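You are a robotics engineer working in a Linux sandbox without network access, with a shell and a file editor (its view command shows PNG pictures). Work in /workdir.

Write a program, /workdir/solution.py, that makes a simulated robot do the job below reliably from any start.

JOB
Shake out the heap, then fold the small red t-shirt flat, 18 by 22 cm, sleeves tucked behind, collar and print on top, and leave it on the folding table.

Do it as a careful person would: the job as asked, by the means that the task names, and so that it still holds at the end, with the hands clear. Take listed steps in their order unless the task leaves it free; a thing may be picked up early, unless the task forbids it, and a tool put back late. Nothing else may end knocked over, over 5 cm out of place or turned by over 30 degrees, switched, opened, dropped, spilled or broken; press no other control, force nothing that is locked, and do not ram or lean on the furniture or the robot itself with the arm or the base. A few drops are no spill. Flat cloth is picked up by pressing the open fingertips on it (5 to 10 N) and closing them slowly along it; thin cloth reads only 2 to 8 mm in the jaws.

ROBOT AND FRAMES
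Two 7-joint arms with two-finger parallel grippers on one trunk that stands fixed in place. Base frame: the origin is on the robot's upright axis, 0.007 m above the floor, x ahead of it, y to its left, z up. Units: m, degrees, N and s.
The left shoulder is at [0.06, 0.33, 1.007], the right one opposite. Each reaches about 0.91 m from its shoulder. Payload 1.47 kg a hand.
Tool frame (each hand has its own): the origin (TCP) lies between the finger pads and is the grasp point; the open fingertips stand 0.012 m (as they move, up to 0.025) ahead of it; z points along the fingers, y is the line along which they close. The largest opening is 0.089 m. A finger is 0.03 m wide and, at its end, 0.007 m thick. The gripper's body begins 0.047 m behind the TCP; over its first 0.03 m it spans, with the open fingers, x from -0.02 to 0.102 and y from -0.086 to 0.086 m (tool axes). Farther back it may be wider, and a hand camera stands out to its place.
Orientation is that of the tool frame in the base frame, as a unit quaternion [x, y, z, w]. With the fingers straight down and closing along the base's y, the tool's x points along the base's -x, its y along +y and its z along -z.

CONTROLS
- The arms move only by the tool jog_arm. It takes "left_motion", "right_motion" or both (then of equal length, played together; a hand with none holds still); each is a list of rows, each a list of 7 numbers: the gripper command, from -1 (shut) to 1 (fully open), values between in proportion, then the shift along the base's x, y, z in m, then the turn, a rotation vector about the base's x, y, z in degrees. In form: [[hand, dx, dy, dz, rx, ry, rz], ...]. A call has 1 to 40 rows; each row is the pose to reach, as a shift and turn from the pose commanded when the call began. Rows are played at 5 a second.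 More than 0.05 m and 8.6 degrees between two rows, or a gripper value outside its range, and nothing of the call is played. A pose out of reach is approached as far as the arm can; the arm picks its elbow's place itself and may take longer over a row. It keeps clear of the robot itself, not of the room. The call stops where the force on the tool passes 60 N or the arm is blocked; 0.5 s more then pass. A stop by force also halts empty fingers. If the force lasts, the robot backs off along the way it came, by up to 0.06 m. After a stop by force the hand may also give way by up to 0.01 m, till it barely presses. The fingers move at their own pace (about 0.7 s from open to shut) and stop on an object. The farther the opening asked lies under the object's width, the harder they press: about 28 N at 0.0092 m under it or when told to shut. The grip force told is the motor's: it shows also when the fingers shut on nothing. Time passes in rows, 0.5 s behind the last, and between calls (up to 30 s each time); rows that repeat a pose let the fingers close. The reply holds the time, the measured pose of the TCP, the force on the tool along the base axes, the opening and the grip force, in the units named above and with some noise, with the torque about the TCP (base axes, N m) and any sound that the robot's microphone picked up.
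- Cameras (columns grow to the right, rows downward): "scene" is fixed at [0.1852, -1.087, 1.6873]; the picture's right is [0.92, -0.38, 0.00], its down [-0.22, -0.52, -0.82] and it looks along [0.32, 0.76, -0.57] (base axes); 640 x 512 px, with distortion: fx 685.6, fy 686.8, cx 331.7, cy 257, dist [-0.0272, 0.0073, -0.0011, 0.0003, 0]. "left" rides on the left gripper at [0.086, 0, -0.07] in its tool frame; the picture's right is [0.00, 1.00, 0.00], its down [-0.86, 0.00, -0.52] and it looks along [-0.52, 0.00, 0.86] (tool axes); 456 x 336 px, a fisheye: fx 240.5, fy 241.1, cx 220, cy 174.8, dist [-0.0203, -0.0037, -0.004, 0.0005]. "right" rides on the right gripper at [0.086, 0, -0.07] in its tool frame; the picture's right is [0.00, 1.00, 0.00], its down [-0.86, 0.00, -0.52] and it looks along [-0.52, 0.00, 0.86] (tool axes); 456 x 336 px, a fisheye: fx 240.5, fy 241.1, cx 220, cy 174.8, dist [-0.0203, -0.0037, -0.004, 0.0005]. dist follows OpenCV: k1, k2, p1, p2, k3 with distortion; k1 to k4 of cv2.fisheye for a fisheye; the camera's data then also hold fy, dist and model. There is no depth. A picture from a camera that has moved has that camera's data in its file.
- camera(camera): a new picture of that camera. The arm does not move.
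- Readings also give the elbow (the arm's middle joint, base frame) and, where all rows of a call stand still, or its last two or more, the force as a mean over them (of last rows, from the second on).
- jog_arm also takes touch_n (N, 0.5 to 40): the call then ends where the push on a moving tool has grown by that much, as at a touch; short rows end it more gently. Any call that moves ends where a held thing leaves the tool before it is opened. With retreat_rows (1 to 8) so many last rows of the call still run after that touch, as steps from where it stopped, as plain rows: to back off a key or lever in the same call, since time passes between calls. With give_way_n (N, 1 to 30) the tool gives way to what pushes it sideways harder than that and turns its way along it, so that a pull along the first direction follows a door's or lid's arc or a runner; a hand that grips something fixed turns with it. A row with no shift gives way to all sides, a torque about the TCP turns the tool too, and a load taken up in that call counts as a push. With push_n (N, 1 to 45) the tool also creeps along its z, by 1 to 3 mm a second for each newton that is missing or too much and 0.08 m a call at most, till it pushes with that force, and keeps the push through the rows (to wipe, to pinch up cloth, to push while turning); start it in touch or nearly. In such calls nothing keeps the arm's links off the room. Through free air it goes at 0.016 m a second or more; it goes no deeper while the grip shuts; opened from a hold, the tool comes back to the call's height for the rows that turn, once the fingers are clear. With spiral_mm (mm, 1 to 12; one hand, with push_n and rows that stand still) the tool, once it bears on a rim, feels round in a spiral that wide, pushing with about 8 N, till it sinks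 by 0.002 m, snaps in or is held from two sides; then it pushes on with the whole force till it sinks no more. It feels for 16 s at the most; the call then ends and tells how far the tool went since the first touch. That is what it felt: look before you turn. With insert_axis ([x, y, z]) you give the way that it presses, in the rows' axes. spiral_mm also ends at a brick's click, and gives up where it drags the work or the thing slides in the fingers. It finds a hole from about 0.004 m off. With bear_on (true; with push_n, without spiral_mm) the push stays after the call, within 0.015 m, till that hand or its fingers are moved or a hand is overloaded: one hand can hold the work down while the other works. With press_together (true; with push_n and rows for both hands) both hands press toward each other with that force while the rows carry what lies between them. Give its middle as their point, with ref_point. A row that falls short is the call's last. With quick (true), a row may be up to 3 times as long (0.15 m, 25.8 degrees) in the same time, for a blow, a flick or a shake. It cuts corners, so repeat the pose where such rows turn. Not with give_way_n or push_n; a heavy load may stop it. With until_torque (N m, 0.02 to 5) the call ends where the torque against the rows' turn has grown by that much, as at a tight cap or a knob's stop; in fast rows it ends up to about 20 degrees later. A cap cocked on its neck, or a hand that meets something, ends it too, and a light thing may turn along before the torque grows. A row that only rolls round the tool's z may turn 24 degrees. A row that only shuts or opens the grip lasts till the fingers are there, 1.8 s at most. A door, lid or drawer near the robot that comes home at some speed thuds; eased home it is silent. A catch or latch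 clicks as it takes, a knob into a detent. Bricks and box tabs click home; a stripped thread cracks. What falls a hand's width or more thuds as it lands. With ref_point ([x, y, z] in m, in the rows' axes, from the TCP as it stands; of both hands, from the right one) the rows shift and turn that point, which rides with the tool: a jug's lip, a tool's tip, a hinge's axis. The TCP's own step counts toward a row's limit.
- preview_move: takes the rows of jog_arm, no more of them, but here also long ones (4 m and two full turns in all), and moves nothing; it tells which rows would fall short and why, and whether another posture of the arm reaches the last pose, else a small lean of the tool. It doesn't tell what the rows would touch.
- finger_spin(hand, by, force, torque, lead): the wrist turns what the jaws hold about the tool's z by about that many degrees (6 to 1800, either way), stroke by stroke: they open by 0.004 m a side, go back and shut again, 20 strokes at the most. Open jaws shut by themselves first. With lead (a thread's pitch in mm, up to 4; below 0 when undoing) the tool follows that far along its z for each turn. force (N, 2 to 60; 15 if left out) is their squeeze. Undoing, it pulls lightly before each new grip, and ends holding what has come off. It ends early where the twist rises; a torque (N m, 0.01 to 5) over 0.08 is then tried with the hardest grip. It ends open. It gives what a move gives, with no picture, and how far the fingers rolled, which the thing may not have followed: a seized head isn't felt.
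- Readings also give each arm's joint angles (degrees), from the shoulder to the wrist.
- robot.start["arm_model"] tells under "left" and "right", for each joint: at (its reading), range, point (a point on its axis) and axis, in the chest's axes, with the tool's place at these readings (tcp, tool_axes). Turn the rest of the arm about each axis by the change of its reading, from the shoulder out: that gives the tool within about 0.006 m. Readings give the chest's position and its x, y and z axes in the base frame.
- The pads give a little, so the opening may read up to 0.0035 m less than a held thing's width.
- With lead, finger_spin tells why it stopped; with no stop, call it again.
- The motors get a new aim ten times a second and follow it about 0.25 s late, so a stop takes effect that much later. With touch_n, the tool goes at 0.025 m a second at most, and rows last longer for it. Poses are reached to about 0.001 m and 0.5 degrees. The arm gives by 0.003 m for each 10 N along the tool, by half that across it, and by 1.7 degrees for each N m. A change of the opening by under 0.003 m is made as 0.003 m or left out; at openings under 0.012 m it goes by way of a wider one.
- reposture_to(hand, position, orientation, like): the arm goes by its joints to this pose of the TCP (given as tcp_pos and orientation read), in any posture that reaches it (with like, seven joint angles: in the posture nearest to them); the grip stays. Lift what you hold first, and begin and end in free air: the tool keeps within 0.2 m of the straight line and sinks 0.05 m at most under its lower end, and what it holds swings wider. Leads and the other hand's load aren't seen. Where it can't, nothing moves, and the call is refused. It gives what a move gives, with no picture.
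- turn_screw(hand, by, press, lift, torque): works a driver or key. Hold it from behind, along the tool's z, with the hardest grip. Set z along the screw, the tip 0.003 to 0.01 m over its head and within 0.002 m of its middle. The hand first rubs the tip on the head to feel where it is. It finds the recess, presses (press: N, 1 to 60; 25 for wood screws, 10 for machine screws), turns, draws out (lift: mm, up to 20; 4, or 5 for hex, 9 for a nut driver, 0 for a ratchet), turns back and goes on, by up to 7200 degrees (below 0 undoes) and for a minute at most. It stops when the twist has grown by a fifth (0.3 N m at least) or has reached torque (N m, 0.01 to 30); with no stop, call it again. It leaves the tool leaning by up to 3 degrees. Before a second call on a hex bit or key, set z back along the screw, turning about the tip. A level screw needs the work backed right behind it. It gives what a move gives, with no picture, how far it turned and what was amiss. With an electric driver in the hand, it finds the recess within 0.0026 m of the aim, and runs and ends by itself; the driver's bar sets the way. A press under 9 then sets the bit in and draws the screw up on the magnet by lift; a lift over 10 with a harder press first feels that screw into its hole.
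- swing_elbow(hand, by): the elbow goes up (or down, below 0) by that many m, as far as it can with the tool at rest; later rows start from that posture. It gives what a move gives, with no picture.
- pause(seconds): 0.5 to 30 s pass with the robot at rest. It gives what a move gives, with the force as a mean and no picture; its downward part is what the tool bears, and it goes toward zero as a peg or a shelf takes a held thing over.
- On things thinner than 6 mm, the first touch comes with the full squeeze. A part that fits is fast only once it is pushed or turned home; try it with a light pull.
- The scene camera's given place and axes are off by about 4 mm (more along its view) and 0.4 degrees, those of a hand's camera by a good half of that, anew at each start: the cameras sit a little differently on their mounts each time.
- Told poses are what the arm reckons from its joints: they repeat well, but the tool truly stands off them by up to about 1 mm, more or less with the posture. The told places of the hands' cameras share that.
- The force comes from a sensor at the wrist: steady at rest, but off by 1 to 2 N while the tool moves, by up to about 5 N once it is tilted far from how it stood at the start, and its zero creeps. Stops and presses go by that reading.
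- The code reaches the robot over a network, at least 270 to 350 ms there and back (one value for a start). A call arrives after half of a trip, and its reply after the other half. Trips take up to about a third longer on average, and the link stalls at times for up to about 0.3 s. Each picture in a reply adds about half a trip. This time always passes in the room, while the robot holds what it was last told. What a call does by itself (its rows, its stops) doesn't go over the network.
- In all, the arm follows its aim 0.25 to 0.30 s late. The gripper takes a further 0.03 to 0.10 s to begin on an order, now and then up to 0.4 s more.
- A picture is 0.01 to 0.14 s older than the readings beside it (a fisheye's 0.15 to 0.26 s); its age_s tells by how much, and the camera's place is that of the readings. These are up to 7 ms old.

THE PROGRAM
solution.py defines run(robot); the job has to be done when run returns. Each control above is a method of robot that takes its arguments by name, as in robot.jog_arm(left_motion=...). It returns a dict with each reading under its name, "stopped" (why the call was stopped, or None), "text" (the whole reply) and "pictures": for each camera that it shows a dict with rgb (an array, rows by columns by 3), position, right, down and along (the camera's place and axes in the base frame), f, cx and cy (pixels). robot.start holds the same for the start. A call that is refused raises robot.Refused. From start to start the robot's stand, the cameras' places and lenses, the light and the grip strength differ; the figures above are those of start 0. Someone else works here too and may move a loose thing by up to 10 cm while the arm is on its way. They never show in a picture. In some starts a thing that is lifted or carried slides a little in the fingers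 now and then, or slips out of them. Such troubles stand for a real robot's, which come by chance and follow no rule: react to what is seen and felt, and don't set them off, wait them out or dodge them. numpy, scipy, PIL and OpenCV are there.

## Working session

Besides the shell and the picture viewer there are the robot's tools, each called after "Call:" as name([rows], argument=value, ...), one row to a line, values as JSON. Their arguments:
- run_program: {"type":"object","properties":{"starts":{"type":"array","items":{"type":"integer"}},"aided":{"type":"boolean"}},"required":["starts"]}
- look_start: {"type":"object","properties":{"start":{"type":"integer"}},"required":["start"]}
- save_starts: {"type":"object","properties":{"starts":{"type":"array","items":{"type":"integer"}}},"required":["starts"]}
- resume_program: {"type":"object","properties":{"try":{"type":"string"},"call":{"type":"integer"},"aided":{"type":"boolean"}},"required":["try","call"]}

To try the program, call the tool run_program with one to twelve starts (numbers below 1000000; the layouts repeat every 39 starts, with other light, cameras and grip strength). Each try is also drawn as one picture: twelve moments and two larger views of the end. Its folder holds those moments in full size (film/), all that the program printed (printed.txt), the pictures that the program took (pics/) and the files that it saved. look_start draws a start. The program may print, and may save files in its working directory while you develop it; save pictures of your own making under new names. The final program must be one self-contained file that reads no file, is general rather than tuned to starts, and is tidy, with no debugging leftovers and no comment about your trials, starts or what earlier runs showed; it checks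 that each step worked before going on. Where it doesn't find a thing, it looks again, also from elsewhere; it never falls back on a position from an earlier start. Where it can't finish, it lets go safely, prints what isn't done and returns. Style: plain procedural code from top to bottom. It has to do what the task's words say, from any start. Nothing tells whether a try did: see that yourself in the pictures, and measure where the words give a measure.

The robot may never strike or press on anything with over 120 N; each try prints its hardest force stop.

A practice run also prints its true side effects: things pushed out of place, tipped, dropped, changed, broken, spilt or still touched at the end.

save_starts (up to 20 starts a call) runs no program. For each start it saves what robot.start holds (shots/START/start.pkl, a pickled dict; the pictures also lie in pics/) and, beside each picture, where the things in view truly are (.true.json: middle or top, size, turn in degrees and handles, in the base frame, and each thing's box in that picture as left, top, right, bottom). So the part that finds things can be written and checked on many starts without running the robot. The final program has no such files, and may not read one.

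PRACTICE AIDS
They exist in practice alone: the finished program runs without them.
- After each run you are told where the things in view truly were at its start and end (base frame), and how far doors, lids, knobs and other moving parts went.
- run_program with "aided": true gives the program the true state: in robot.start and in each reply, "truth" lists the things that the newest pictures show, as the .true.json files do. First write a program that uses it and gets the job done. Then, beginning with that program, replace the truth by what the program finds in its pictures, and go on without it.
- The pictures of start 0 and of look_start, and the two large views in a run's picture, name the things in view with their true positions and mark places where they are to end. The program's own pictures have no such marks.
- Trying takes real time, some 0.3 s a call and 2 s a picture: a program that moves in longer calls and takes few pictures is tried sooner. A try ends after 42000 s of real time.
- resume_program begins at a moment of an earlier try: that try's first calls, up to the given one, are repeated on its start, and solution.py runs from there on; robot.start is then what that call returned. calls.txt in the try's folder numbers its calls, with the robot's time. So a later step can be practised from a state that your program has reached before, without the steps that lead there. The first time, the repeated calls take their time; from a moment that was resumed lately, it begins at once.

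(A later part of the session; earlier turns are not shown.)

View /workdir/pics/all_scene.png

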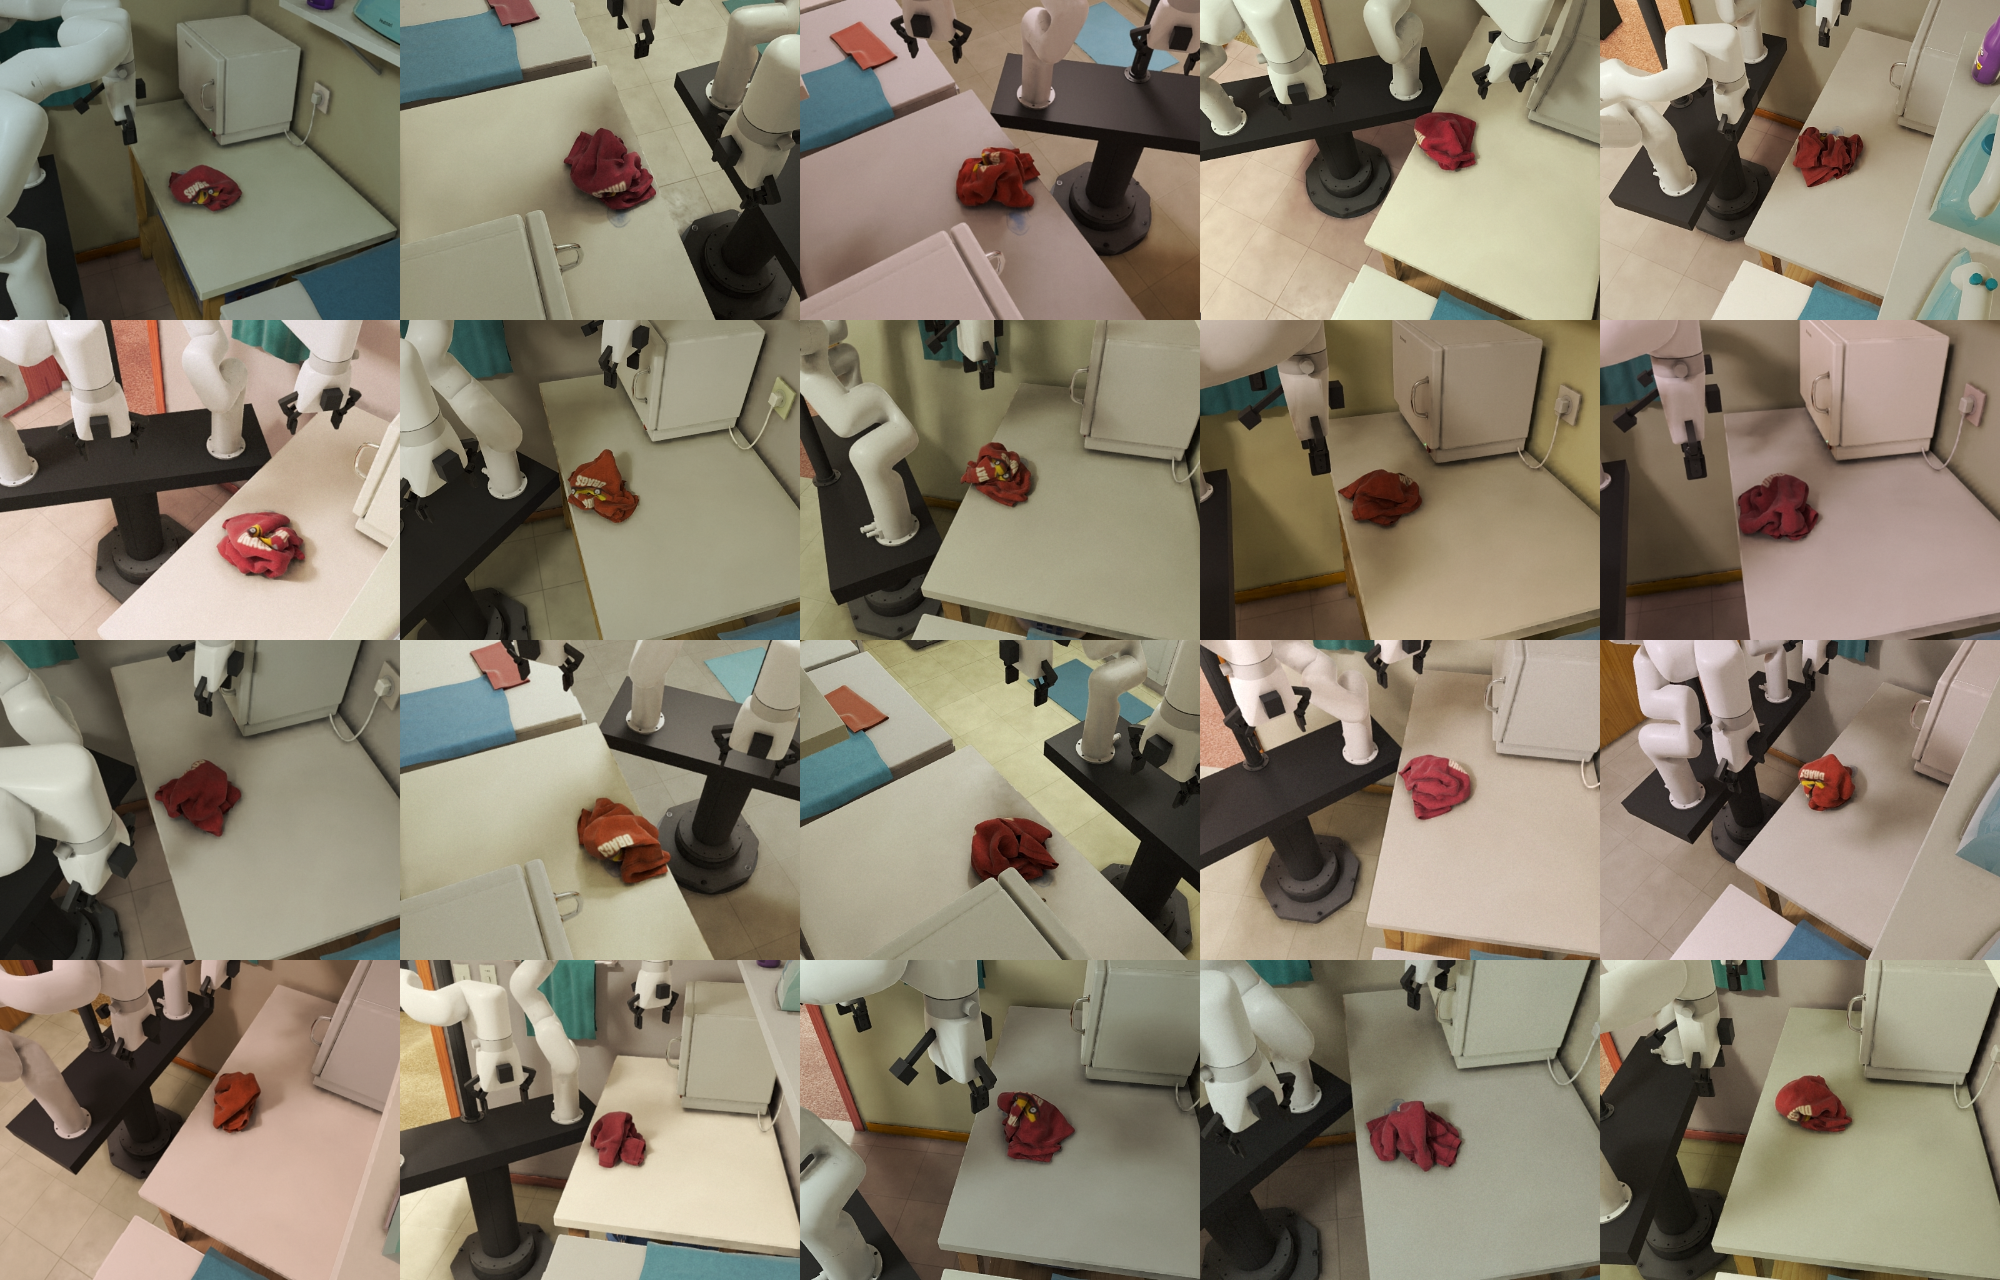

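View /workdir/runs/002_start1/pics/000_scene.png

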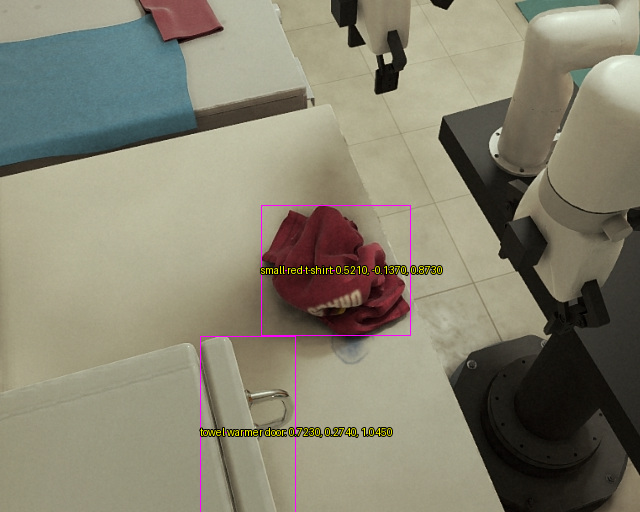

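View /workdir/pics/all_right.png

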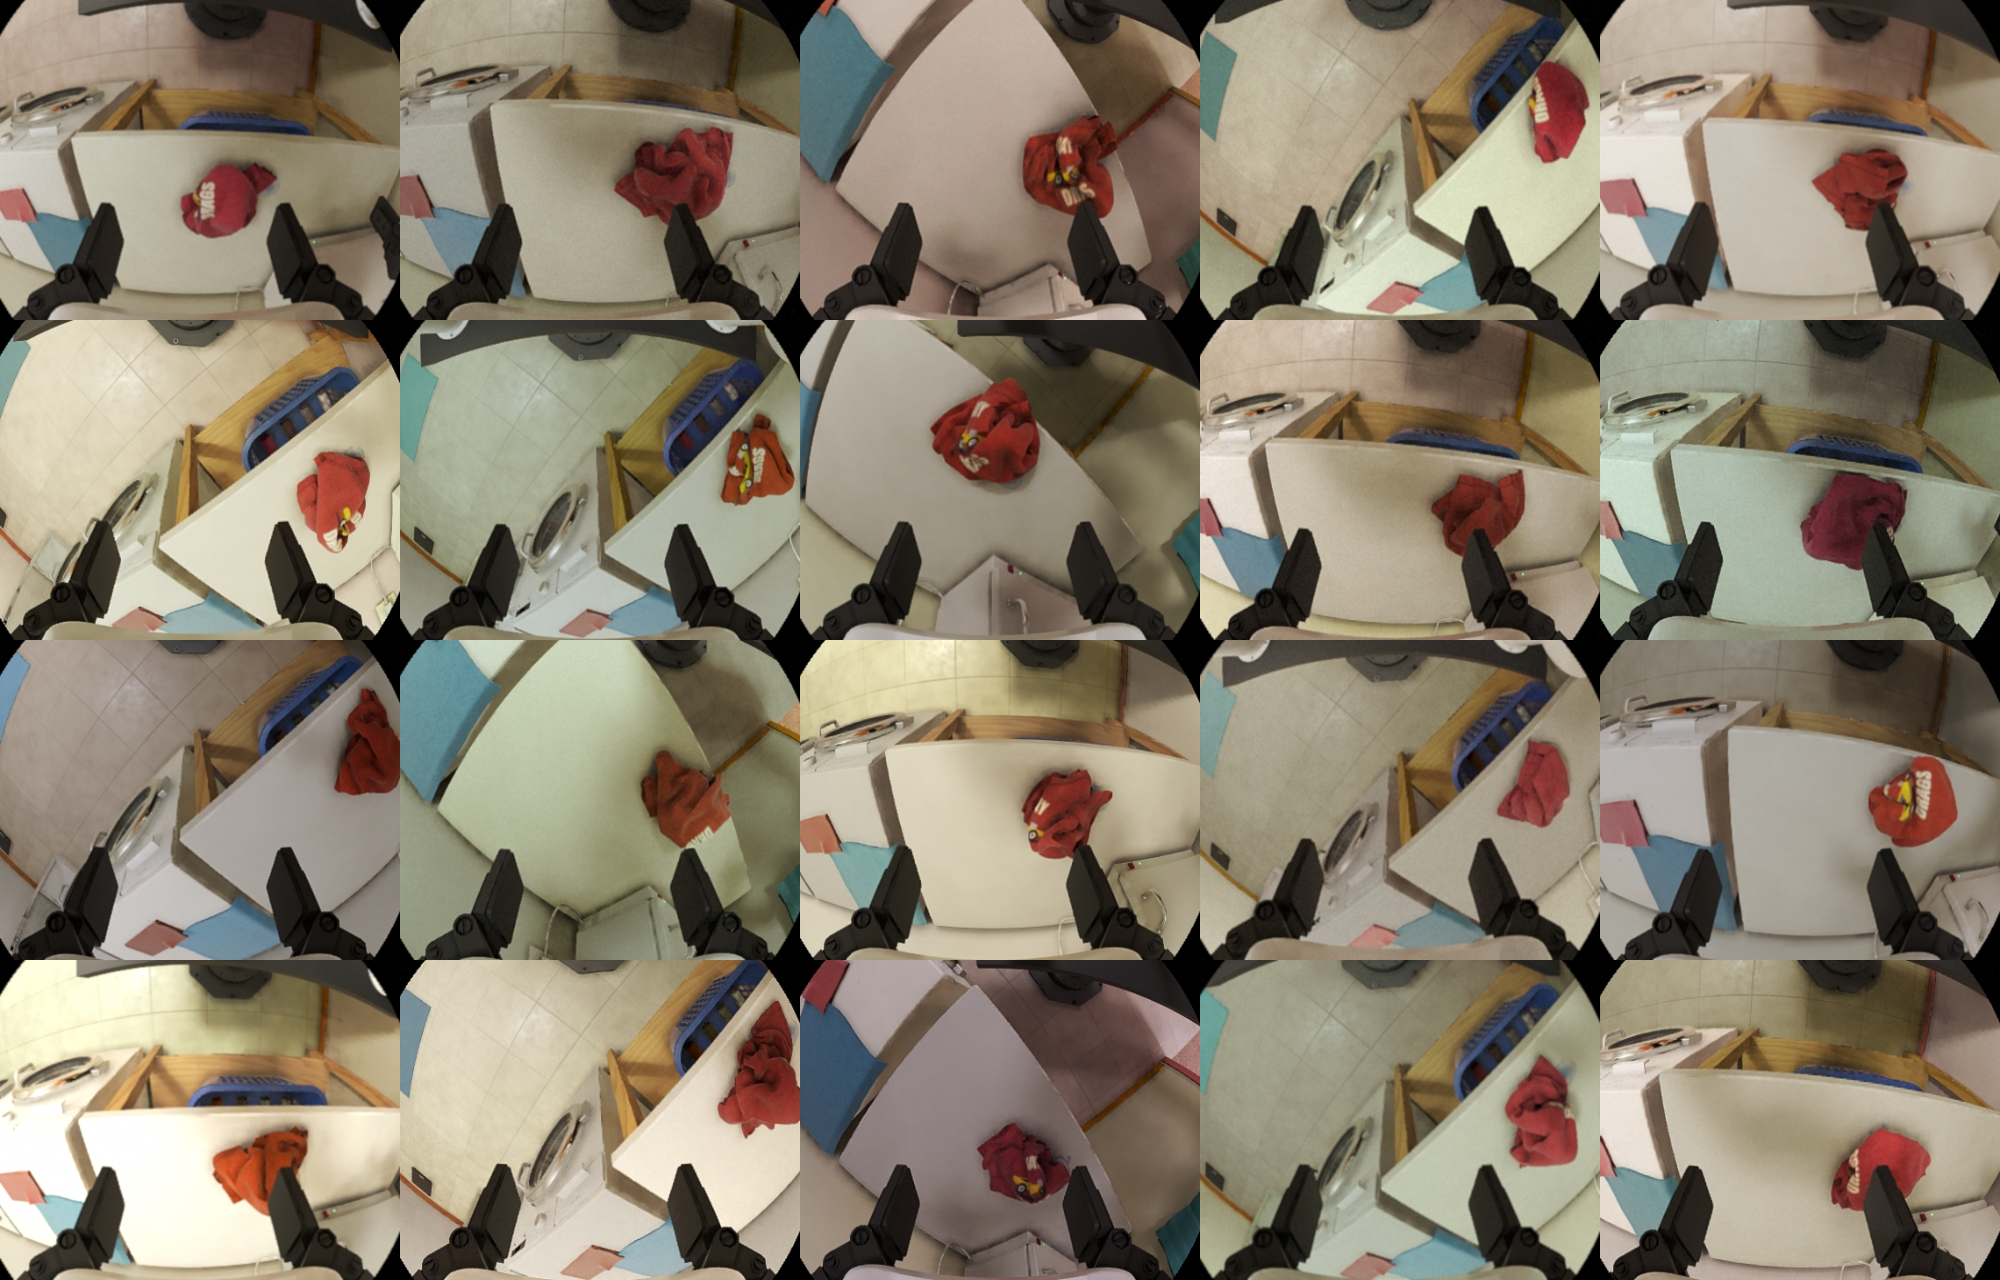

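```bash
cd /workdir; python3 -c "
import pickle,numpy as np,json
for i in range(20):
    th={}
    for c in ['scene','left','right']:
        for t in json.load(open(f'shots/{i}/pics/000_{c}.true.json'))['things']: th[t['name']]=t
    s=pickle.load(open(f'shots/{i}/start.pkl','rb'))
    if 'folding table' not in th: print(i,list(th)); continue
    T=th['folding table']; a=np.radians(T['yaw']+90); R=np.array([[np.cos(a),-np.sin(a),0],[np.sin(a),np.cos(a),0],[0,0,1]]); o=np.array(T['top'])
    f=lambda p: np.round(R.T@(np.array(p)-o),3).tolist()
    print(i,T['yaw']+90,o[2],'base',f([0,0,0])[:2],'L',f([.06,.33,0])[:2],'R',f([.06,-.33,0])[:2],'shirt',f(th['small red t-shirt']['centre'])[:2],'cam',f(s['pictures']['scene']['position']),'tcp',f(s['left_tcp_pos']),f(s['right_tcp_pos']))
    if i in (1,2,3,7):
      for n,t in th.items():
        if n not in('folding table','small red t-shirt'): print('     ',n,f(t.get('centre',t.get('top'))),[f(h) for h in t.get('handles',[])],t.get('size'))
"
```

```text
0 ['small red t-shirt', 'towel warmer door', 'towel warmer switch']
1 -3.0 0.846 base [-0.619, 0.108] L [-0.577, 0.44] R [-0.542, -0.219] shirt [-0.092, -0.002] cam [0.071, 0.498, 0.889] tcp [-0.245, 0.222, 0.273] [-0.204, -0.176, 0.243]
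      towel warmer door [0.088, 0.419, 0.199] [[0.033, 0.245, 0.2]] None
      towel warmer switch [0.088, 0.27, 0.034] [[0.086, 0.275, 0.034]] None
      guest towel [-0.435, 0.62, 0.252] [] None
2 -49.0 0.85 base [-0.7, -0.143] L [-0.91, 0.119] R [-0.412, -0.314] shirt [-0.098, -0.018] cam [0.164, 0.501, 0.887] tcp [-0.464, 0.074, 0.292] [-0.064, -0.211, 0.289]
3 52.0 0.845 base [-0.652, 0.106] L [-0.355, 0.262] R [-0.875, -0.144] shirt [-0.117, 0.034] cam [0.012, -0.523, 0.895] tcp [-0.012, 0.083, 0.246] [-0.39, -0.185, 0.281]
      towel warmer switch [0.089, 0.269, 0.034] [[0.086, 0.274, 0.034]] None
      towel warmer door [0.089, 0.419, 0.199] [[0.034, 0.245, 0.2]] None
      towel warmer plug [0.398, 0.098, 0.2] [] [0.028, 0.034, 0.045]
      towel warmer cord [0.369, 0.124, 0.062] [] None
4 -4.0 0.851 base [-0.619, 0.12] L [-0.582, 0.454] R [-0.536, -0.205] shirt [-0.084, 0.01] cam [0.154, -0.73, 1.142] tcp [-0.167, 0.219, 0.313] [-0.26, -0.172, 0.302]
5 ['small red t-shirt', 'towel warmer door', 'towel warmer switch']
6 49.0 0.858 base [-0.656, 0.1] L [-0.367, 0.272] R [-0.865, -0.161] shirt [-0.111, 0.059] cam [-0.275, -0.627, 0.819] tcp [-0.035, 0.148, 0.316] [-0.431, -0.127, 0.294]
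7 -39.0 0.859 base [-0.648, 0.102] L [-0.809, 0.396] R [-0.393, -0.117] shirt [-0.13, 0.026] cam [0.074, -0.732, 0.659] tcp [-0.364, 0.251, 0.316] [-0.163, 0.005, 0.316]
      guest towel [-0.435, 0.621, 0.251] [] None
8 -5.0 0.855 base [-0.653, 0.116] L [-0.622, 0.45] R [-0.564, -0.208] shirt [-0.094, 0.093] cam [-0.263, -0.755, 0.601] tcp [-0.34, 0.183, 0.314] [-0.246, -0.105, 0.262]
9 -7.0 0.858 base [-0.657, 0.112] L [-0.637, 0.447] R [-0.557, -0.208] shirt [-0.098, 0.015] cam [-0.204, -0.77, 0.593] tcp [-0.272, 0.187, 0.21] [-0.26, -0.127, 0.247]
10 44.0 0.861 base [-0.648, 0.1] L [-0.376, 0.296] R [-0.834, -0.179] shirt [-0.079, 0.058] cam [-0.242, -0.53, 0.867] tcp [-0.01, 0.157, 0.232] [-0.306, -0.212, 0.246]
11 -49.0 0.844 base [-0.675, -0.223] L [-0.885, 0.039] R [-0.386, -0.394] shirt [-0.117, 0.059] cam [0.08, 0.514, 0.88] tcp [-0.36, 0.116, 0.253] [-0.043, -0.184, 0.329]
12 ['small red t-shirt', 'towel warmer door', 'towel warmer switch']
13 48.0 0.858 base [-0.648, 0.11] L [-0.363, 0.287] R [-0.854, -0.155] shirt [-0.085, 0.058] cam [-0.067, -0.62, 0.83] tcp [-0.186, 0.115, 0.331] [-0.406, -0.099, 0.316]
14 -6.0 0.849 base [-0.653, 0.113] L [-0.628, 0.448] R [-0.559, -0.209] shirt [-0.115, 0.009] cam [0.178, -0.569, 0.804] tcp [-0.271, 0.197, 0.236] [-0.189, -0.241, 0.269]
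15 2.0 0.859 base [-0.627, 0.103] L [-0.555, 0.431] R [-0.578, -0.229] shirt [-0.096, 0.039] cam [0.109, -0.516, 0.867] tcp [-0.246, 0.193, 0.244] [-0.295, -0.104, 0.267]
16 52.0 0.853 base [-0.632, 0.138] L [-0.335, 0.294] R [-0.855, -0.112] shirt [-0.094, -0.025] cam [0.061, -1.077, 0.757] tcp [-0.017, 0.159, 0.332] [-0.343, -0.223, 0.237]
17 -49.0 0.857 base [-0.688, -0.214] L [-0.898, 0.048] R [-0.4, -0.385] shirt [-0.053, -0.009] cam [0.004, -0.718, 0.73] tcp [-0.452, 0.002, 0.296] [-0.146, -0.237, 0.318]
18 49.0 0.855 base [-0.642, 0.128] L [-0.354, 0.299] R [-0.852, -0.134] shirt [-0.066, -0.002] cam [-0.176, -0.611, 0.809] tcp [-0.005, 0.187, 0.279] [-0.351, -0.133, 0.253]
19 -5.0 0.857 base [-0.628, 0.112] L [-0.597, 0.446] R [-0.54, -0.212] shirt [-0.052, 0.084] cam [0.037, -0.701, 0.701] tcp [-0.255, 0.228, 0.292] [-0.226, -0.116, 0.242]
```

Call:
save_starts(starts=[20,21,22,23,24,25,26,27,28,29,30,31,32,33,34,35,36,37,38])

```text
shots/20: start.pkl, pics/000_scene.true.json, pics/000_right.true.json, pics/000_left.true.json
shots/21: start.pkl, pics/000_scene.true.json, pics/000_right.true.json, pics/000_left.true.json
shots/22: start.pkl, pics/000_scene.true.json, pics/000_right.true.json, pics/000_left.true.json
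shots/23: start.pkl, pics/000_scene.true.json, pics/000_right.true.json, pics/000_left.true.json
shots/24: start.pkl, pics/000_scene.true.json, pics/000_right.true.json, pics/000_left.true.json
shots/25: start.pkl, pics/000_scene.true.json, pics/000_right.true.json, pics/000_left.true.json
shots/26: start.pkl, pics/000_scene.true.json, pics/000_right.true.json, pics/000_left.true.json
shots/27: start.pkl, pics/000_scene.true.json, pics/000_right.true.json, pics/000_left.true.json
shots/28: start.pkl, pics/000_scene.true.json, pics/000_right.true.json, pics/000_left.true.json
shots/29: start.pkl, pics/000_scene.true.json, pics/000_right.true.json, pics/000_left.true.json
shots/30: start.pkl, pics/000_scene.true.json, pics/000_right.true.json, pics/000_left.true.json
shots/31: start.pkl, pics/000_scene.true.json, pics/000_right.true.json, pics/000_left.true.json
shots/32: start.pkl, pics/000_scene.true.json, pics/000_right.true.json, pics/000_left.true.json
shots/33: start.pkl, pics/000_scene.true.json, pics/000_right.true.json, pics/000_left.true.json
shots/34: start.pkl, pics/000_scene.true.json, pics/000_right.true.json, pics/000_left.true.json
shots/35: start.pkl, pics/000_scene.true.json, pics/000_right.true.json, pics/000_left.true.json
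shots/36: start.pkl, pics/000_scene.true.json, pics/000_right.true.json, pics/000_left.true.json
shots/37: start.pkl, pics/000_scene.true.json, pics/000_right.true.json, pics/000_left.true.json
shots/38: start.pkl, pics/000_scene.true.json, pics/000_right.true.json, pics/000_left.true.json
```

```bash
mkdir -p /workdir/dev; cd /workdir; cat > dev/util.py <<'EOF'
import pickle,numpy as np,json,cv2,glob,os
def load(i):
    return pickle.load(open(f'/workdir/shots/{i}/start.pkl','rb'))
def things(i):
    th={}
    for c in ['scene','left','right']:
        for t in json.load(open(f'/workdir/shots/{i}/pics/000_{c}.true.json'))['things']: th[t['name']]=t
    return th
def Rz(a): return np.array([[np.cos(a),-np.sin(a),0],[np.sin(a),np.cos(a),0],[0,0,1]])
def true_frame(i):
    th=things(i)
    if 'towel warmer door' in th and 'folding table' not in th:
        d=th['towel warmer door']; v=np.array(d['pivot'])-np.array(d['handles'][0])
        # in table frame pivot (0.074,0.629), handle (0.034,0.245)
        a=np.arctan2(v[1],v[0])-np.arctan2(0.384,0.040); R=Rz(a)
        return R,np.array(d['handles'][0])-R@np.array([0.034,0.245,0.2])
    if 'folding table' not in th: return None,None
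    T=th['folding table']; return Rz(np.radians(T['yaw']+90)),np.array(T['top'])
def project(pic,P):
    P=np.asarray(P,float); d=P-np.asarray(pic['position'])
    x=d@np.asarray(pic['right']);y=d@np.asarray(pic['down']);z=d@np.asarray(pic['along'])
    k=pic['dist']
    if pic['model']=='fisheye':
        r=np.hypot(x,y)+1e-12; t=np.arctan2(r,z); t2=t*t
        td=t*(1+t2*(k[0]+t2*(k[1]+t2*(k[2]+t2*k[3])))); u=x/r*td; v=y/r*td; ok=t<1.15
    else:
        ok=z>0.05; z=np.maximum(z,0.05); x=x/z;y=y/z;r2=x*x+y*y; g=1+r2*(k[0]+r2*(k[1]+r2*k[4]))
        u=x*g+2*k[2]*x*y+k[3]*(r2+2*x*x); v=y*g+k[2]*(r2+2*y*y)+2*k[3]*x*y; ok&=r2<1.2
    return np.stack([np.where(ok,pic['cx']+pic['f']*u,-9),np.where(ok,pic['cy']+pic['fy']*v,-9)],-1)
EOF
cat > dev/t1.py <<'EOF'
from util import *
out=[]
for i in range(39):
    R,o=true_frame(i)
    if R is None: print(i,'none');continue
    f=lambda p: np.round(R.T@(np.array(p)-o),2).tolist()
    s=load(i)
    print(i,round(np.degrees(np.arctan2(R[1,0],R[0,0]))),round(o[2],3),'base',f([0,0,0])[:2],'L',f([.06,.33,0])[:2],'R',f([.06,-.33,0])[:2],'cam',f(s['pictures']['scene']['position']),s['pictures']['scene']['model'])
for i in [0,7,18,16]:
    R,o=true_frame(i); s=load(i); p=s['pictures']['scene']
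    xs=np.arange(0.55,-0.45,-0.002); ys=np.arange(0.8,-0.7,-0.002)
    X,Y=np.meshgrid(xs,ys,indexing='ij'); P=np.stack([X,Y,0*X],-1)@R.T+o
    uv=project(p,P).astype(np.float32)
    im=cv2.remap(p['rgb'][:,:,::-1],uv[...,0],uv[...,1],cv2.INTER_LINEAR)
    for x in np.arange(-0.4,0.51,0.1): r=int(round((0.55-x)/0.002)); cv2.line(im,(0,r),(750,r),(255,255,0) if abs(x)>0.01 else (0,255,255),1)
    for y in np.arange(-0.6,0.71,0.1): r=int(round((0.8-y)/0.002)); cv2.line(im,(r,0),(r,500),(255,255,0) if abs(y)>0.01 else (0,255,255),1)
    out.append(im)
cv2.imwrite('/workdir/pics/a.png',np.vstack([np.hstack(out[:2]),np.hstack(out[2:])]))
EOF
cd dev; python3 t1.py
```

```text
0 -1 0.846 base [-0.63, 0.11] L [-0.58, 0.44] R [-0.57, -0.22] cam [-0.43, -0.98, 0.84] radial
1 -3 0.846 base [-0.62, 0.11] L [-0.58, 0.44] R [-0.54, -0.22] cam [0.07, 0.5, 0.89] radial
2 -49 0.85 base [-0.7, -0.14] L [-0.91, 0.12] R [-0.41, -0.31] cam [0.16, 0.5, 0.89] radial
3 52 0.845 base [-0.65, 0.11] L [-0.35, 0.26] R [-0.87, -0.14] cam [0.01, -0.52, 0.9] radial
4 -4 0.851 base [-0.62, 0.12] L [-0.58, 0.45] R [-0.54, -0.2] cam [0.15, -0.73, 1.14] radial
5 40 0.855 base [-0.65, 0.13] L [-0.4, 0.34] R [-0.82, -0.16] cam [0.2, -0.46, 0.88] radial
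6 49 0.858 base [-0.66, 0.1] L [-0.37, 0.27] R [-0.87, -0.16] cam [-0.27, -0.63, 0.82] radial
7 -39 0.859 base [-0.65, 0.1] L [-0.81, 0.4] R [-0.39, -0.12] cam [0.07, -0.73, 0.66] radial
8 -5 0.855 base [-0.65, 0.12] L [-0.62, 0.45] R [-0.56, -0.21] cam [-0.26, -0.75, 0.6] radial
9 -7 0.858 base [-0.66, 0.11] L [-0.64, 0.45] R [-0.56, -0.21] cam [-0.2, -0.77, 0.59] radial
10 44 0.861 base [-0.65, 0.1] L [-0.38, 0.3] R [-0.83, -0.18] cam [-0.24, -0.53, 0.87] radial
11 -49 0.844 base [-0.67, -0.22] L [-0.88, 0.04] R [-0.39, -0.39] cam [0.08, 0.51, 0.88] radial
12 0 0.859 base [-0.63, 0.14] L [-0.57, 0.47] R [-0.57, -0.19] cam [0.27, 0.46, 0.84] radial
13 48 0.858 base [-0.65, 0.11] L [-0.36, 0.29] R [-0.85, -0.15] cam [-0.07, -0.62, 0.83] radial
14 -6 0.849 base [-0.65, 0.11] L [-0.63, 0.45] R [-0.56, -0.21] cam [0.18, -0.57, 0.8] radial
15 2 0.859 base [-0.63, 0.1] L [-0.56, 0.43] R [-0.58, -0.23] cam [0.11, -0.52, 0.87] radial
16 52 0.853 base [-0.63, 0.14] L [-0.34, 0.29] R [-0.86, -0.11] cam [0.06, -1.08, 0.76] radial
17 -49 0.857 base [-0.69, -0.21] L [-0.9, 0.05] R [-0.4, -0.39] cam [0.0, -0.72, 0.73] radial
18 49 0.855 base [-0.64, 0.13] L [-0.35, 0.3] R [-0.85, -0.13] cam [-0.18, -0.61, 0.81] radial
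19 -5 0.857 base [-0.63, 0.11] L [-0.6, 0.45] R [-0.54, -0.21] cam [0.04, -0.7, 0.7] radial
20 -43 0.857 base [-0.62, 0.11] L [-0.81, 0.39] R [-0.35, -0.09] cam [-0.05, -0.75, 0.64] radial
21 -1 0.848 base [-0.63, 0.12] L [-0.58, 0.45] R [-0.57, -0.21] cam [0.04, 0.49, 0.9] radial
22 47 0.857 base [-0.63, 0.12] L [-0.35, 0.3] R [-0.83, -0.15] cam [0.04, -0.67, 0.74] radial
23 47 0.855 base [-0.64, 0.11] L [-0.36, 0.29] R [-0.84, -0.16] cam [-0.36, -1.03, 0.85] radial
24 50 0.846 base [-0.62, 0.11] L [-0.33, 0.28] R [-0.83, -0.15] cam [0.02, -0.5, 0.9] radial
25 1 0.86 base [-0.64, 0.12] L [-0.57, 0.44] R [-0.58, -0.22] cam [-0.07, -0.74, 0.67] radial
26 -4 0.847 base [-0.63, 0.12] L [-0.59, 0.45] R [-0.55, -0.21] cam [0.22, 0.45, 0.87] radial
27 48 0.844 base [-0.65, 0.12] L [-0.36, 0.29] R [-0.85, -0.15] cam [0.23, -0.55, 0.8] radial
28 -5 0.847 base [-0.63, 0.11] L [-0.6, 0.45] R [-0.54, -0.21] cam [0.2, -0.62, 0.74] radial
29 -43 0.843 base [-0.64, 0.11] L [-0.82, 0.39] R [-0.37, -0.09] cam [-0.33, -0.73, 0.61] radial
30 -2 0.855 base [-0.64, 0.14] L [-0.59, 0.47] R [-0.57, -0.19] cam [-0.4, -0.7, 0.6] radial
31 47 0.861 base [-0.64, 0.13] L [-0.35, 0.31] R [-0.84, -0.14] cam [-0.16, -0.79, 0.61] radial
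32 47 0.856 base [-0.64, 0.11] L [-0.36, 0.29] R [-0.85, -0.16] cam [-0.02, -0.74, 0.68] radial
33 49 0.848 base [-0.62, 0.1] L [-0.33, 0.27] R [-0.83, -0.16] cam [0.09, -0.82, 1.1] radial
34 0 0.862 base [-0.63, 0.1] L [-0.57, 0.44] R [-0.57, -0.23] cam [0.21, -0.6, 0.76] radial
35 -3 0.846 base [-0.63, 0.13] L [-0.59, 0.46] R [-0.55, -0.2] cam [0.15, -0.47, 0.89] radial
36 51 0.847 base [-0.62, 0.12] L [-0.32, 0.28] R [-0.84, -0.14] cam [-0.03, -0.66, 0.77] radial
37 1 0.853 base [-0.63, 0.11] L [-0.56, 0.44] R [-0.57, -0.22] cam [-0.0, -0.69, 0.73] radial
38 -3 0.847 base [-0.63, 0.13] L [-0.59, 0.46] R [-0.56, -0.2] cam [0.08, -0.68, 0.72] radial
```

View /workdir/pics/a.png

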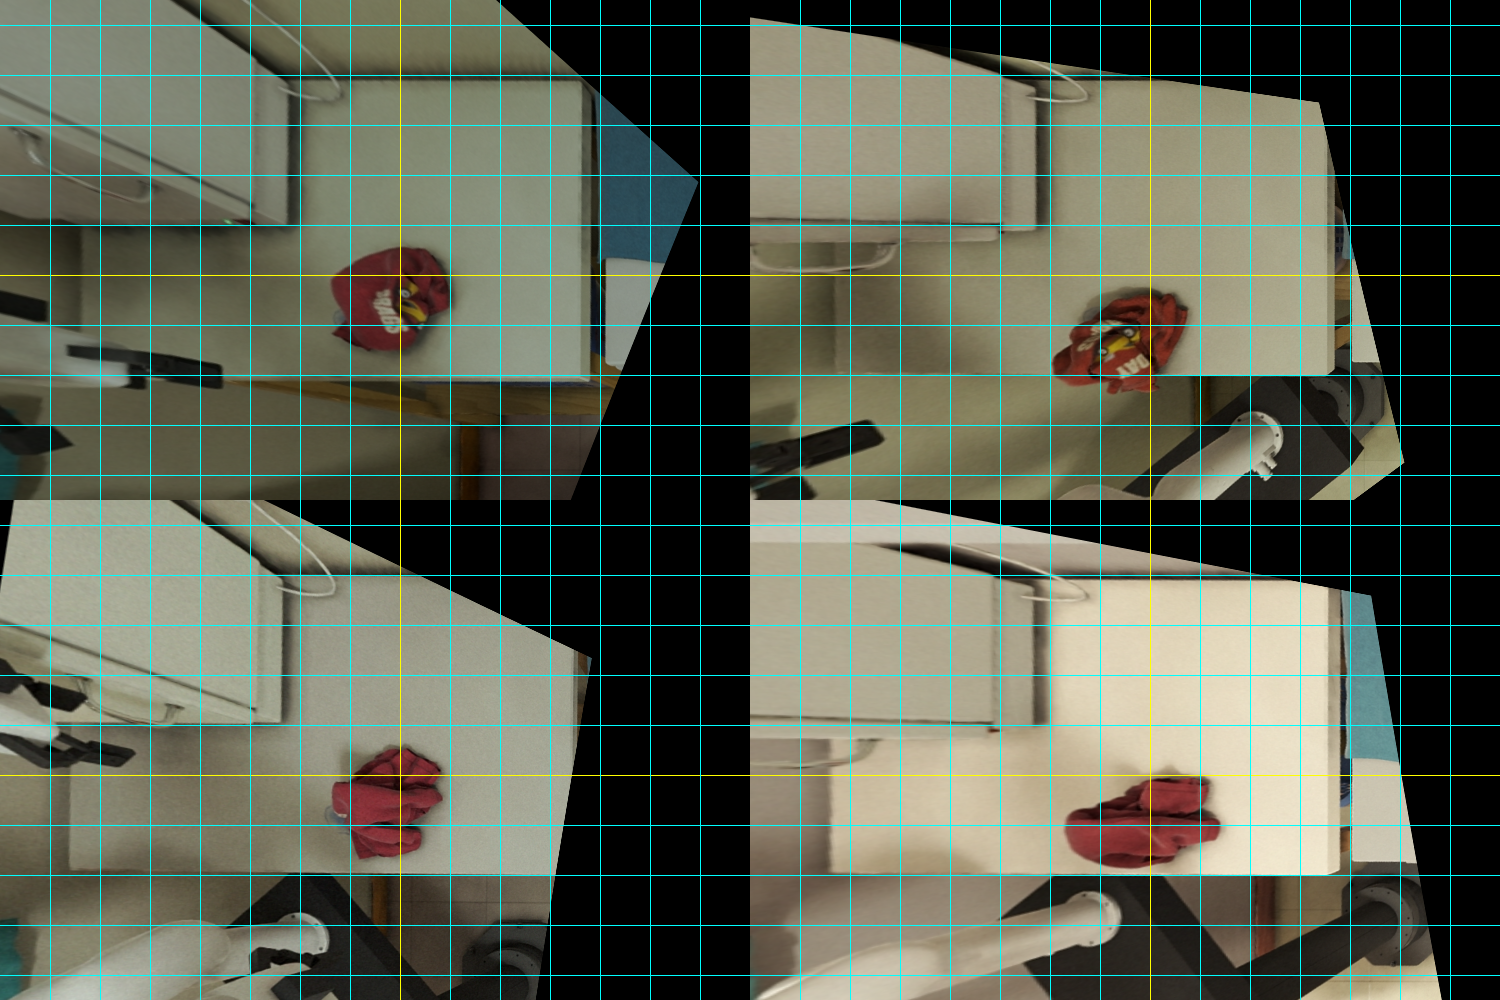

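```bash
cd /workdir/dev; cat > t2.py <<'EOF'
from util import *
ims=[load(i)['pictures']['scene']['rgb'][:,:,::-1] for i in [0,4,14,23,33,27]]
cv2.imwrite('/workdir/pics/a.png',np.vstack([np.hstack(ims[:3]),np.hstack(ims[3:])]))
EOF
python3 t2.py
```

```text
(no output)
```

View /workdir/pics/a.png

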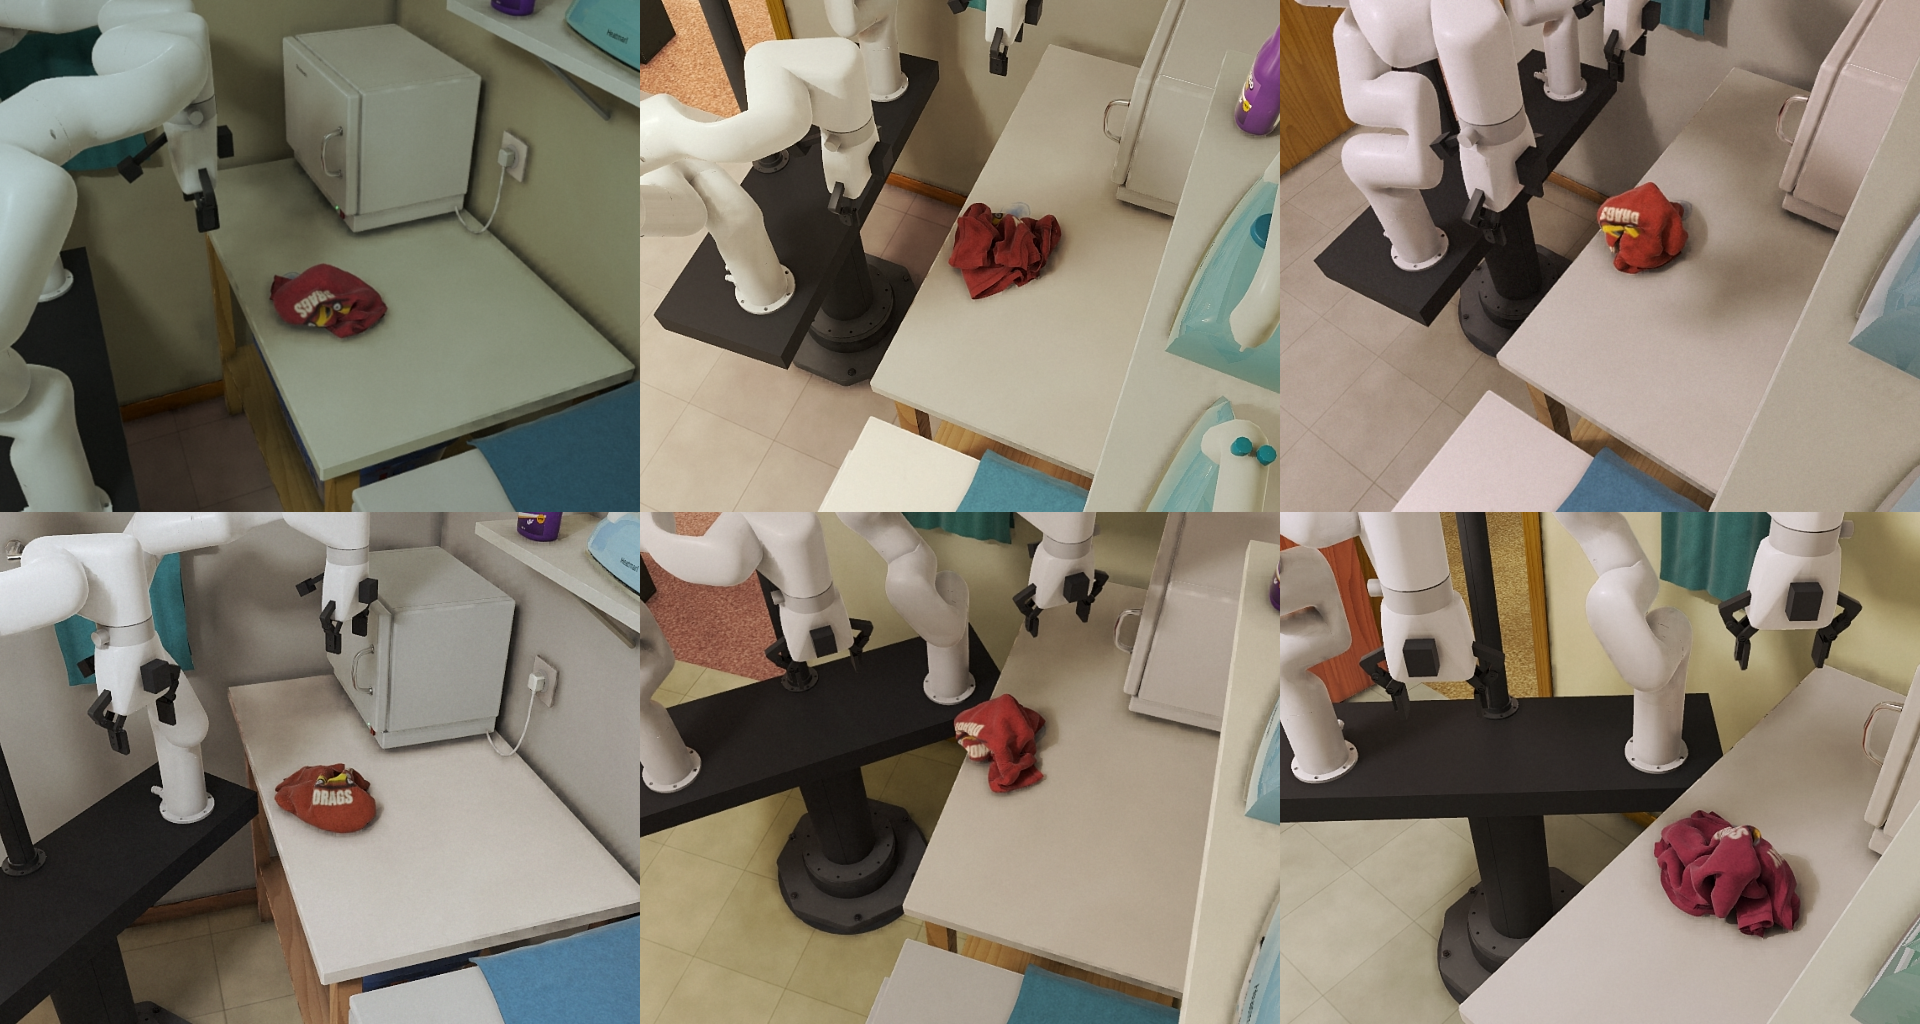

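```bash
cd /workdir/dev; cat >> util.py <<'EOF'
def ray(pic,uv):
    K=np.array([[pic['f'],0,pic['cx']],[0,pic['fy'],pic['cy']],[0,0,1]])
    uv=np.asarray(uv,float).reshape(-1,1,2)
    n=(cv2.fisheye.undistortPoints if pic['model']=='fisheye' else cv2.undistortPoints)(uv,K,np.asarray(pic['dist'],float)).reshape(-1,2)
    d=n[:,:1]*np.asarray(pic['right'])+n[:,1:]*np.asarray(pic['down'])+np.asarray(pic['along'])
    return d/np.linalg.norm(d,axis=1,keepdims=True)
EOF
cat > t3.py <<'EOF'
from util import *
def tri(obs,base=False):
    A=0;b=0
    for i,uv in obs:
        R,o=true_frame(i);p=load(i)['pictures']['scene']
        if base:R=np.eye(3);o=0
        d=R.T@ray(p,uv)[0];c=R.T@(p['position']-o);M=np.eye(3)-np.outer(d,d);A=A+M;b=b+M@c
    return np.linalg.solve(A,b).round(3)
print('shelf',tri([(4,(584,57)),(23,(476,9)),(33,(611,28))]))
print('warmer',tri([(0,(360,92)),(23,(386,96)),(4,(510,78))]))
print('plat',tri([(23,(254,278)),(27,(430,182)),(4,(299,60))],True))
print('pole',tri([(23,(24,348)),(27,(217,197)),(33,(158,168))],True))
EOF
python3 t3.py
```

```text
shelf [0.192 0.053 0.546]
warmer [0.095 0.207 0.344]
plat [0.208 0.367 0.883]
pole [-0.081 -0.001  0.752]
```

```bash
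cd /workdir/dev; cat > xlib.py <<'EOF'
import pickle, time
import numpy as np, cv2
from scipy.spatial.transform import Rotation as Rot
S={}
HANDS=('left','right')
def Rz(d):
    return Rot.from_euler('z',d,degrees=True).as_matrix()
def init(robot,yaw,o):
    S.update(robot=robot,r=robot.start,R=Rz(yaw),o=np.array(o,float),yaw=yaw,n=0)
    S['g']={h:(1.0 if robot.start[h+'_gripper_width']>0.02 else -1.0) for h in HANDS}
    S['w']=time.time()
def tb(p): return (np.asarray(p,float)-S['o'])@S['R']
def pose(h):
    r=S['r']; return tb(r[h+'_tcp_pos']),S['R'].T@Rot.from_quat(r[h+'_orientation']).as_matrix()
def ori(yaw,tilt=0,tdir=0):
    a=np.radians(tdir)
    return Rot.from_rotvec(np.radians(tilt)*np.array([np.sin(a),-np.cos(a),0])).as_matrix()@Rz(yaw)@np.diag([-1.,1,-1])
def jog(rows,**kw):
    r=S['robot'].jog_arm(**{h+'_motion':v for h,v in rows.items()},**kw)
    S['r']={**S['r'],**r}
    for h,v in rows.items(): S['g'][h]=v[-1][0]
    if r['stopped']: print('  stopped:',r['stopped'])
    return r
def move(step=0.04,turn=8,**kw):
    """left=[(pos,ori,grip[,n]),..]"""
    paths={h:kw.pop(h) for h in HANDS if h in kw}
    P0={h:pose(h) for h in paths}; cur={h:(*P0[h],S['g'][h]) for h in paths}; rows={h:[] for h in paths}
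    for k in range(len(next(iter(paths.values())))):
        n=1; nx={}
        for h in paths:
            w=paths[h][k]
            nx[h]=tuple(cur[h][j] if w[j] is None else (np.asarray(w[j],float)) for j in range(3))
            n=max(n,np.ceil(np.linalg.norm(nx[h][0]-cur[h][0])/step),np.ceil(np.degrees(Rot.from_matrix(nx[h][1]@cur[h][1].T).magnitude())/turn),w[3] if len(w)>3 else 1)
        for h in paths:
            rv=Rot.from_matrix(nx[h][1]@cur[h][1].T).as_rotvec()
            for s in np.arange(1,n+1)/n:
                p=cur[h][0]+s*(nx[h][0]-cur[h][0]); M=Rot.from_rotvec(rv*s).as_matrix()@cur[h][1]
                rows[h].append((float(cur[h][2]+s*(nx[h][2]-cur[h][2])),p,M))
        cur=nx
    N=len(next(iter(rows.values())))
    for a in range(0,N,40):
        out={h:[[float(np.clip(g,-1,1)),*(S['R']@(p-P0[h][0])).tolist(),*(S['R']@Rot.from_matrix(M@P0[h][1].T).as_rotvec(degrees=True)).tolist()] for g,p,M in rows[h][a:a+40]] for h in rows}
        r=jog(out,**kw)
        if r['stopped']: break
        P0={h:rows[h][a:a+40][-1][1:] for h in rows}
    for h in paths:
        e=np.linalg.norm(pose(h)[0]-cur[h][0])
        if e>0.006 and not r['stopped'] and 'push_n' not in kw: print('  short',h,round(e,3),r['text'][:300])
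    return r
def status(tag=''):
    r=S['r']
    print(tag,'t',r['t'],'wall',round(time.time()-S['w']),*[f"{h[0]} {pose(h)[0].round(3)} w{r[h+'_gripper_width']} F{r[h+'_wrist_force']}" for h in HANDS])
def snap(c='scene',tag=''):
    r=S['robot'].camera(camera=c); p=r['pictures'][c]; S['n']+=1
    t=[t for t in r.get('truth',[]) if 'shirt' in t['name']]
    S['truth']=None
    if t:
        t=t[0]; S['truth']={k:(tb(v) if k in('centre','corners','own_corners','neck') else v) for k,v in t.items()}
        if c=='scene': print('  snap',S['n'],tag,{k:(np.round(v,3).tolist() if isinstance(v,np.ndarray) else v) for k,v in S['truth'].items() if k not in('name','box','corners')})
    pickle.dump(dict(pic=p,R=S['R'],o=S['o'],truth=S['truth'],tag=tag,r={k:v for k,v in S['r'].items() if k not in('pictures','text')}),open(f"s{S['n']:03d}_{c}.pkl",'wb'))
    return p
def pinch(h,xy,M,g=0.0,z0=0.1,force=7):
    move(**{h:[([*xy,z0],M,g)]})
    move(**{h:[([*xy,0.04],M,g)]})
    move(**{h:[([*xy,0.0],M,g)]},touch_n=4,step=0.01)
    status('touch')
    move(**{h:[(None,None,g,2),(None,None,-1,8),(None,None,-1,2)]},push_n=force)
    status('pinched')
EOF
cat > e1.py <<'EOF'
def run(robot):
    init(robot,YAW,ORG)
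    snap()
    c=S['truth']['centre']
    r=move(left=[([-0.3,0.3,0.3],ori(0),1)],right=[([c[0],c[1],0.25],ori(0),0.2)])
    print(r['text'],list(r),list(r['pictures']))
    snap('right')
    pinch('right',S['truth']['own_corners'][2][:2]*0.85+c[:2]*0.15,ori(0),g=0.0,z0=0.15)
    move(right=[([-0.05,0,0.3],None,None),([-0.05,-0.05,0.62],None,None)])
    status('lifted')
    snap();snap('right')
    move(right=[([-0.05,-0.05,0.5],None,None),([-0.05,-0.05,0.62],None,None)]*4,step=0.14,quick=True)
    status('shaken')
    snap()
    move(right=[([-0.05,-0.25,0.55],None,None),([-0.1,0.25,0.05],None,None)])
    move(right=[(None,None,0.5,3),([-0.1,0.2,0.2],None,None),([0,0,0.35],None,1)])
    status('laid')
    snap();snap('right')
EOF
cat > mk.py <<'EOF'
import sys
from util import *
R,o=true_frame(int(sys.argv[2]))
open('/workdir/solution.py','w').write(open('xlib.py').read()+f"\nYAW={np.degrees(np.arctan2(R[1,0],R[0,0]))}\nORG={o.tolist()}\n"+open(sys.argv[1]).read())
EOF
sed -i 's/\[-0.3,0.3,0.3\]/[-0.3,0.45,0.3]/' e1.py
python3 mk.py e1.py 0
```

```text
(no output)
```

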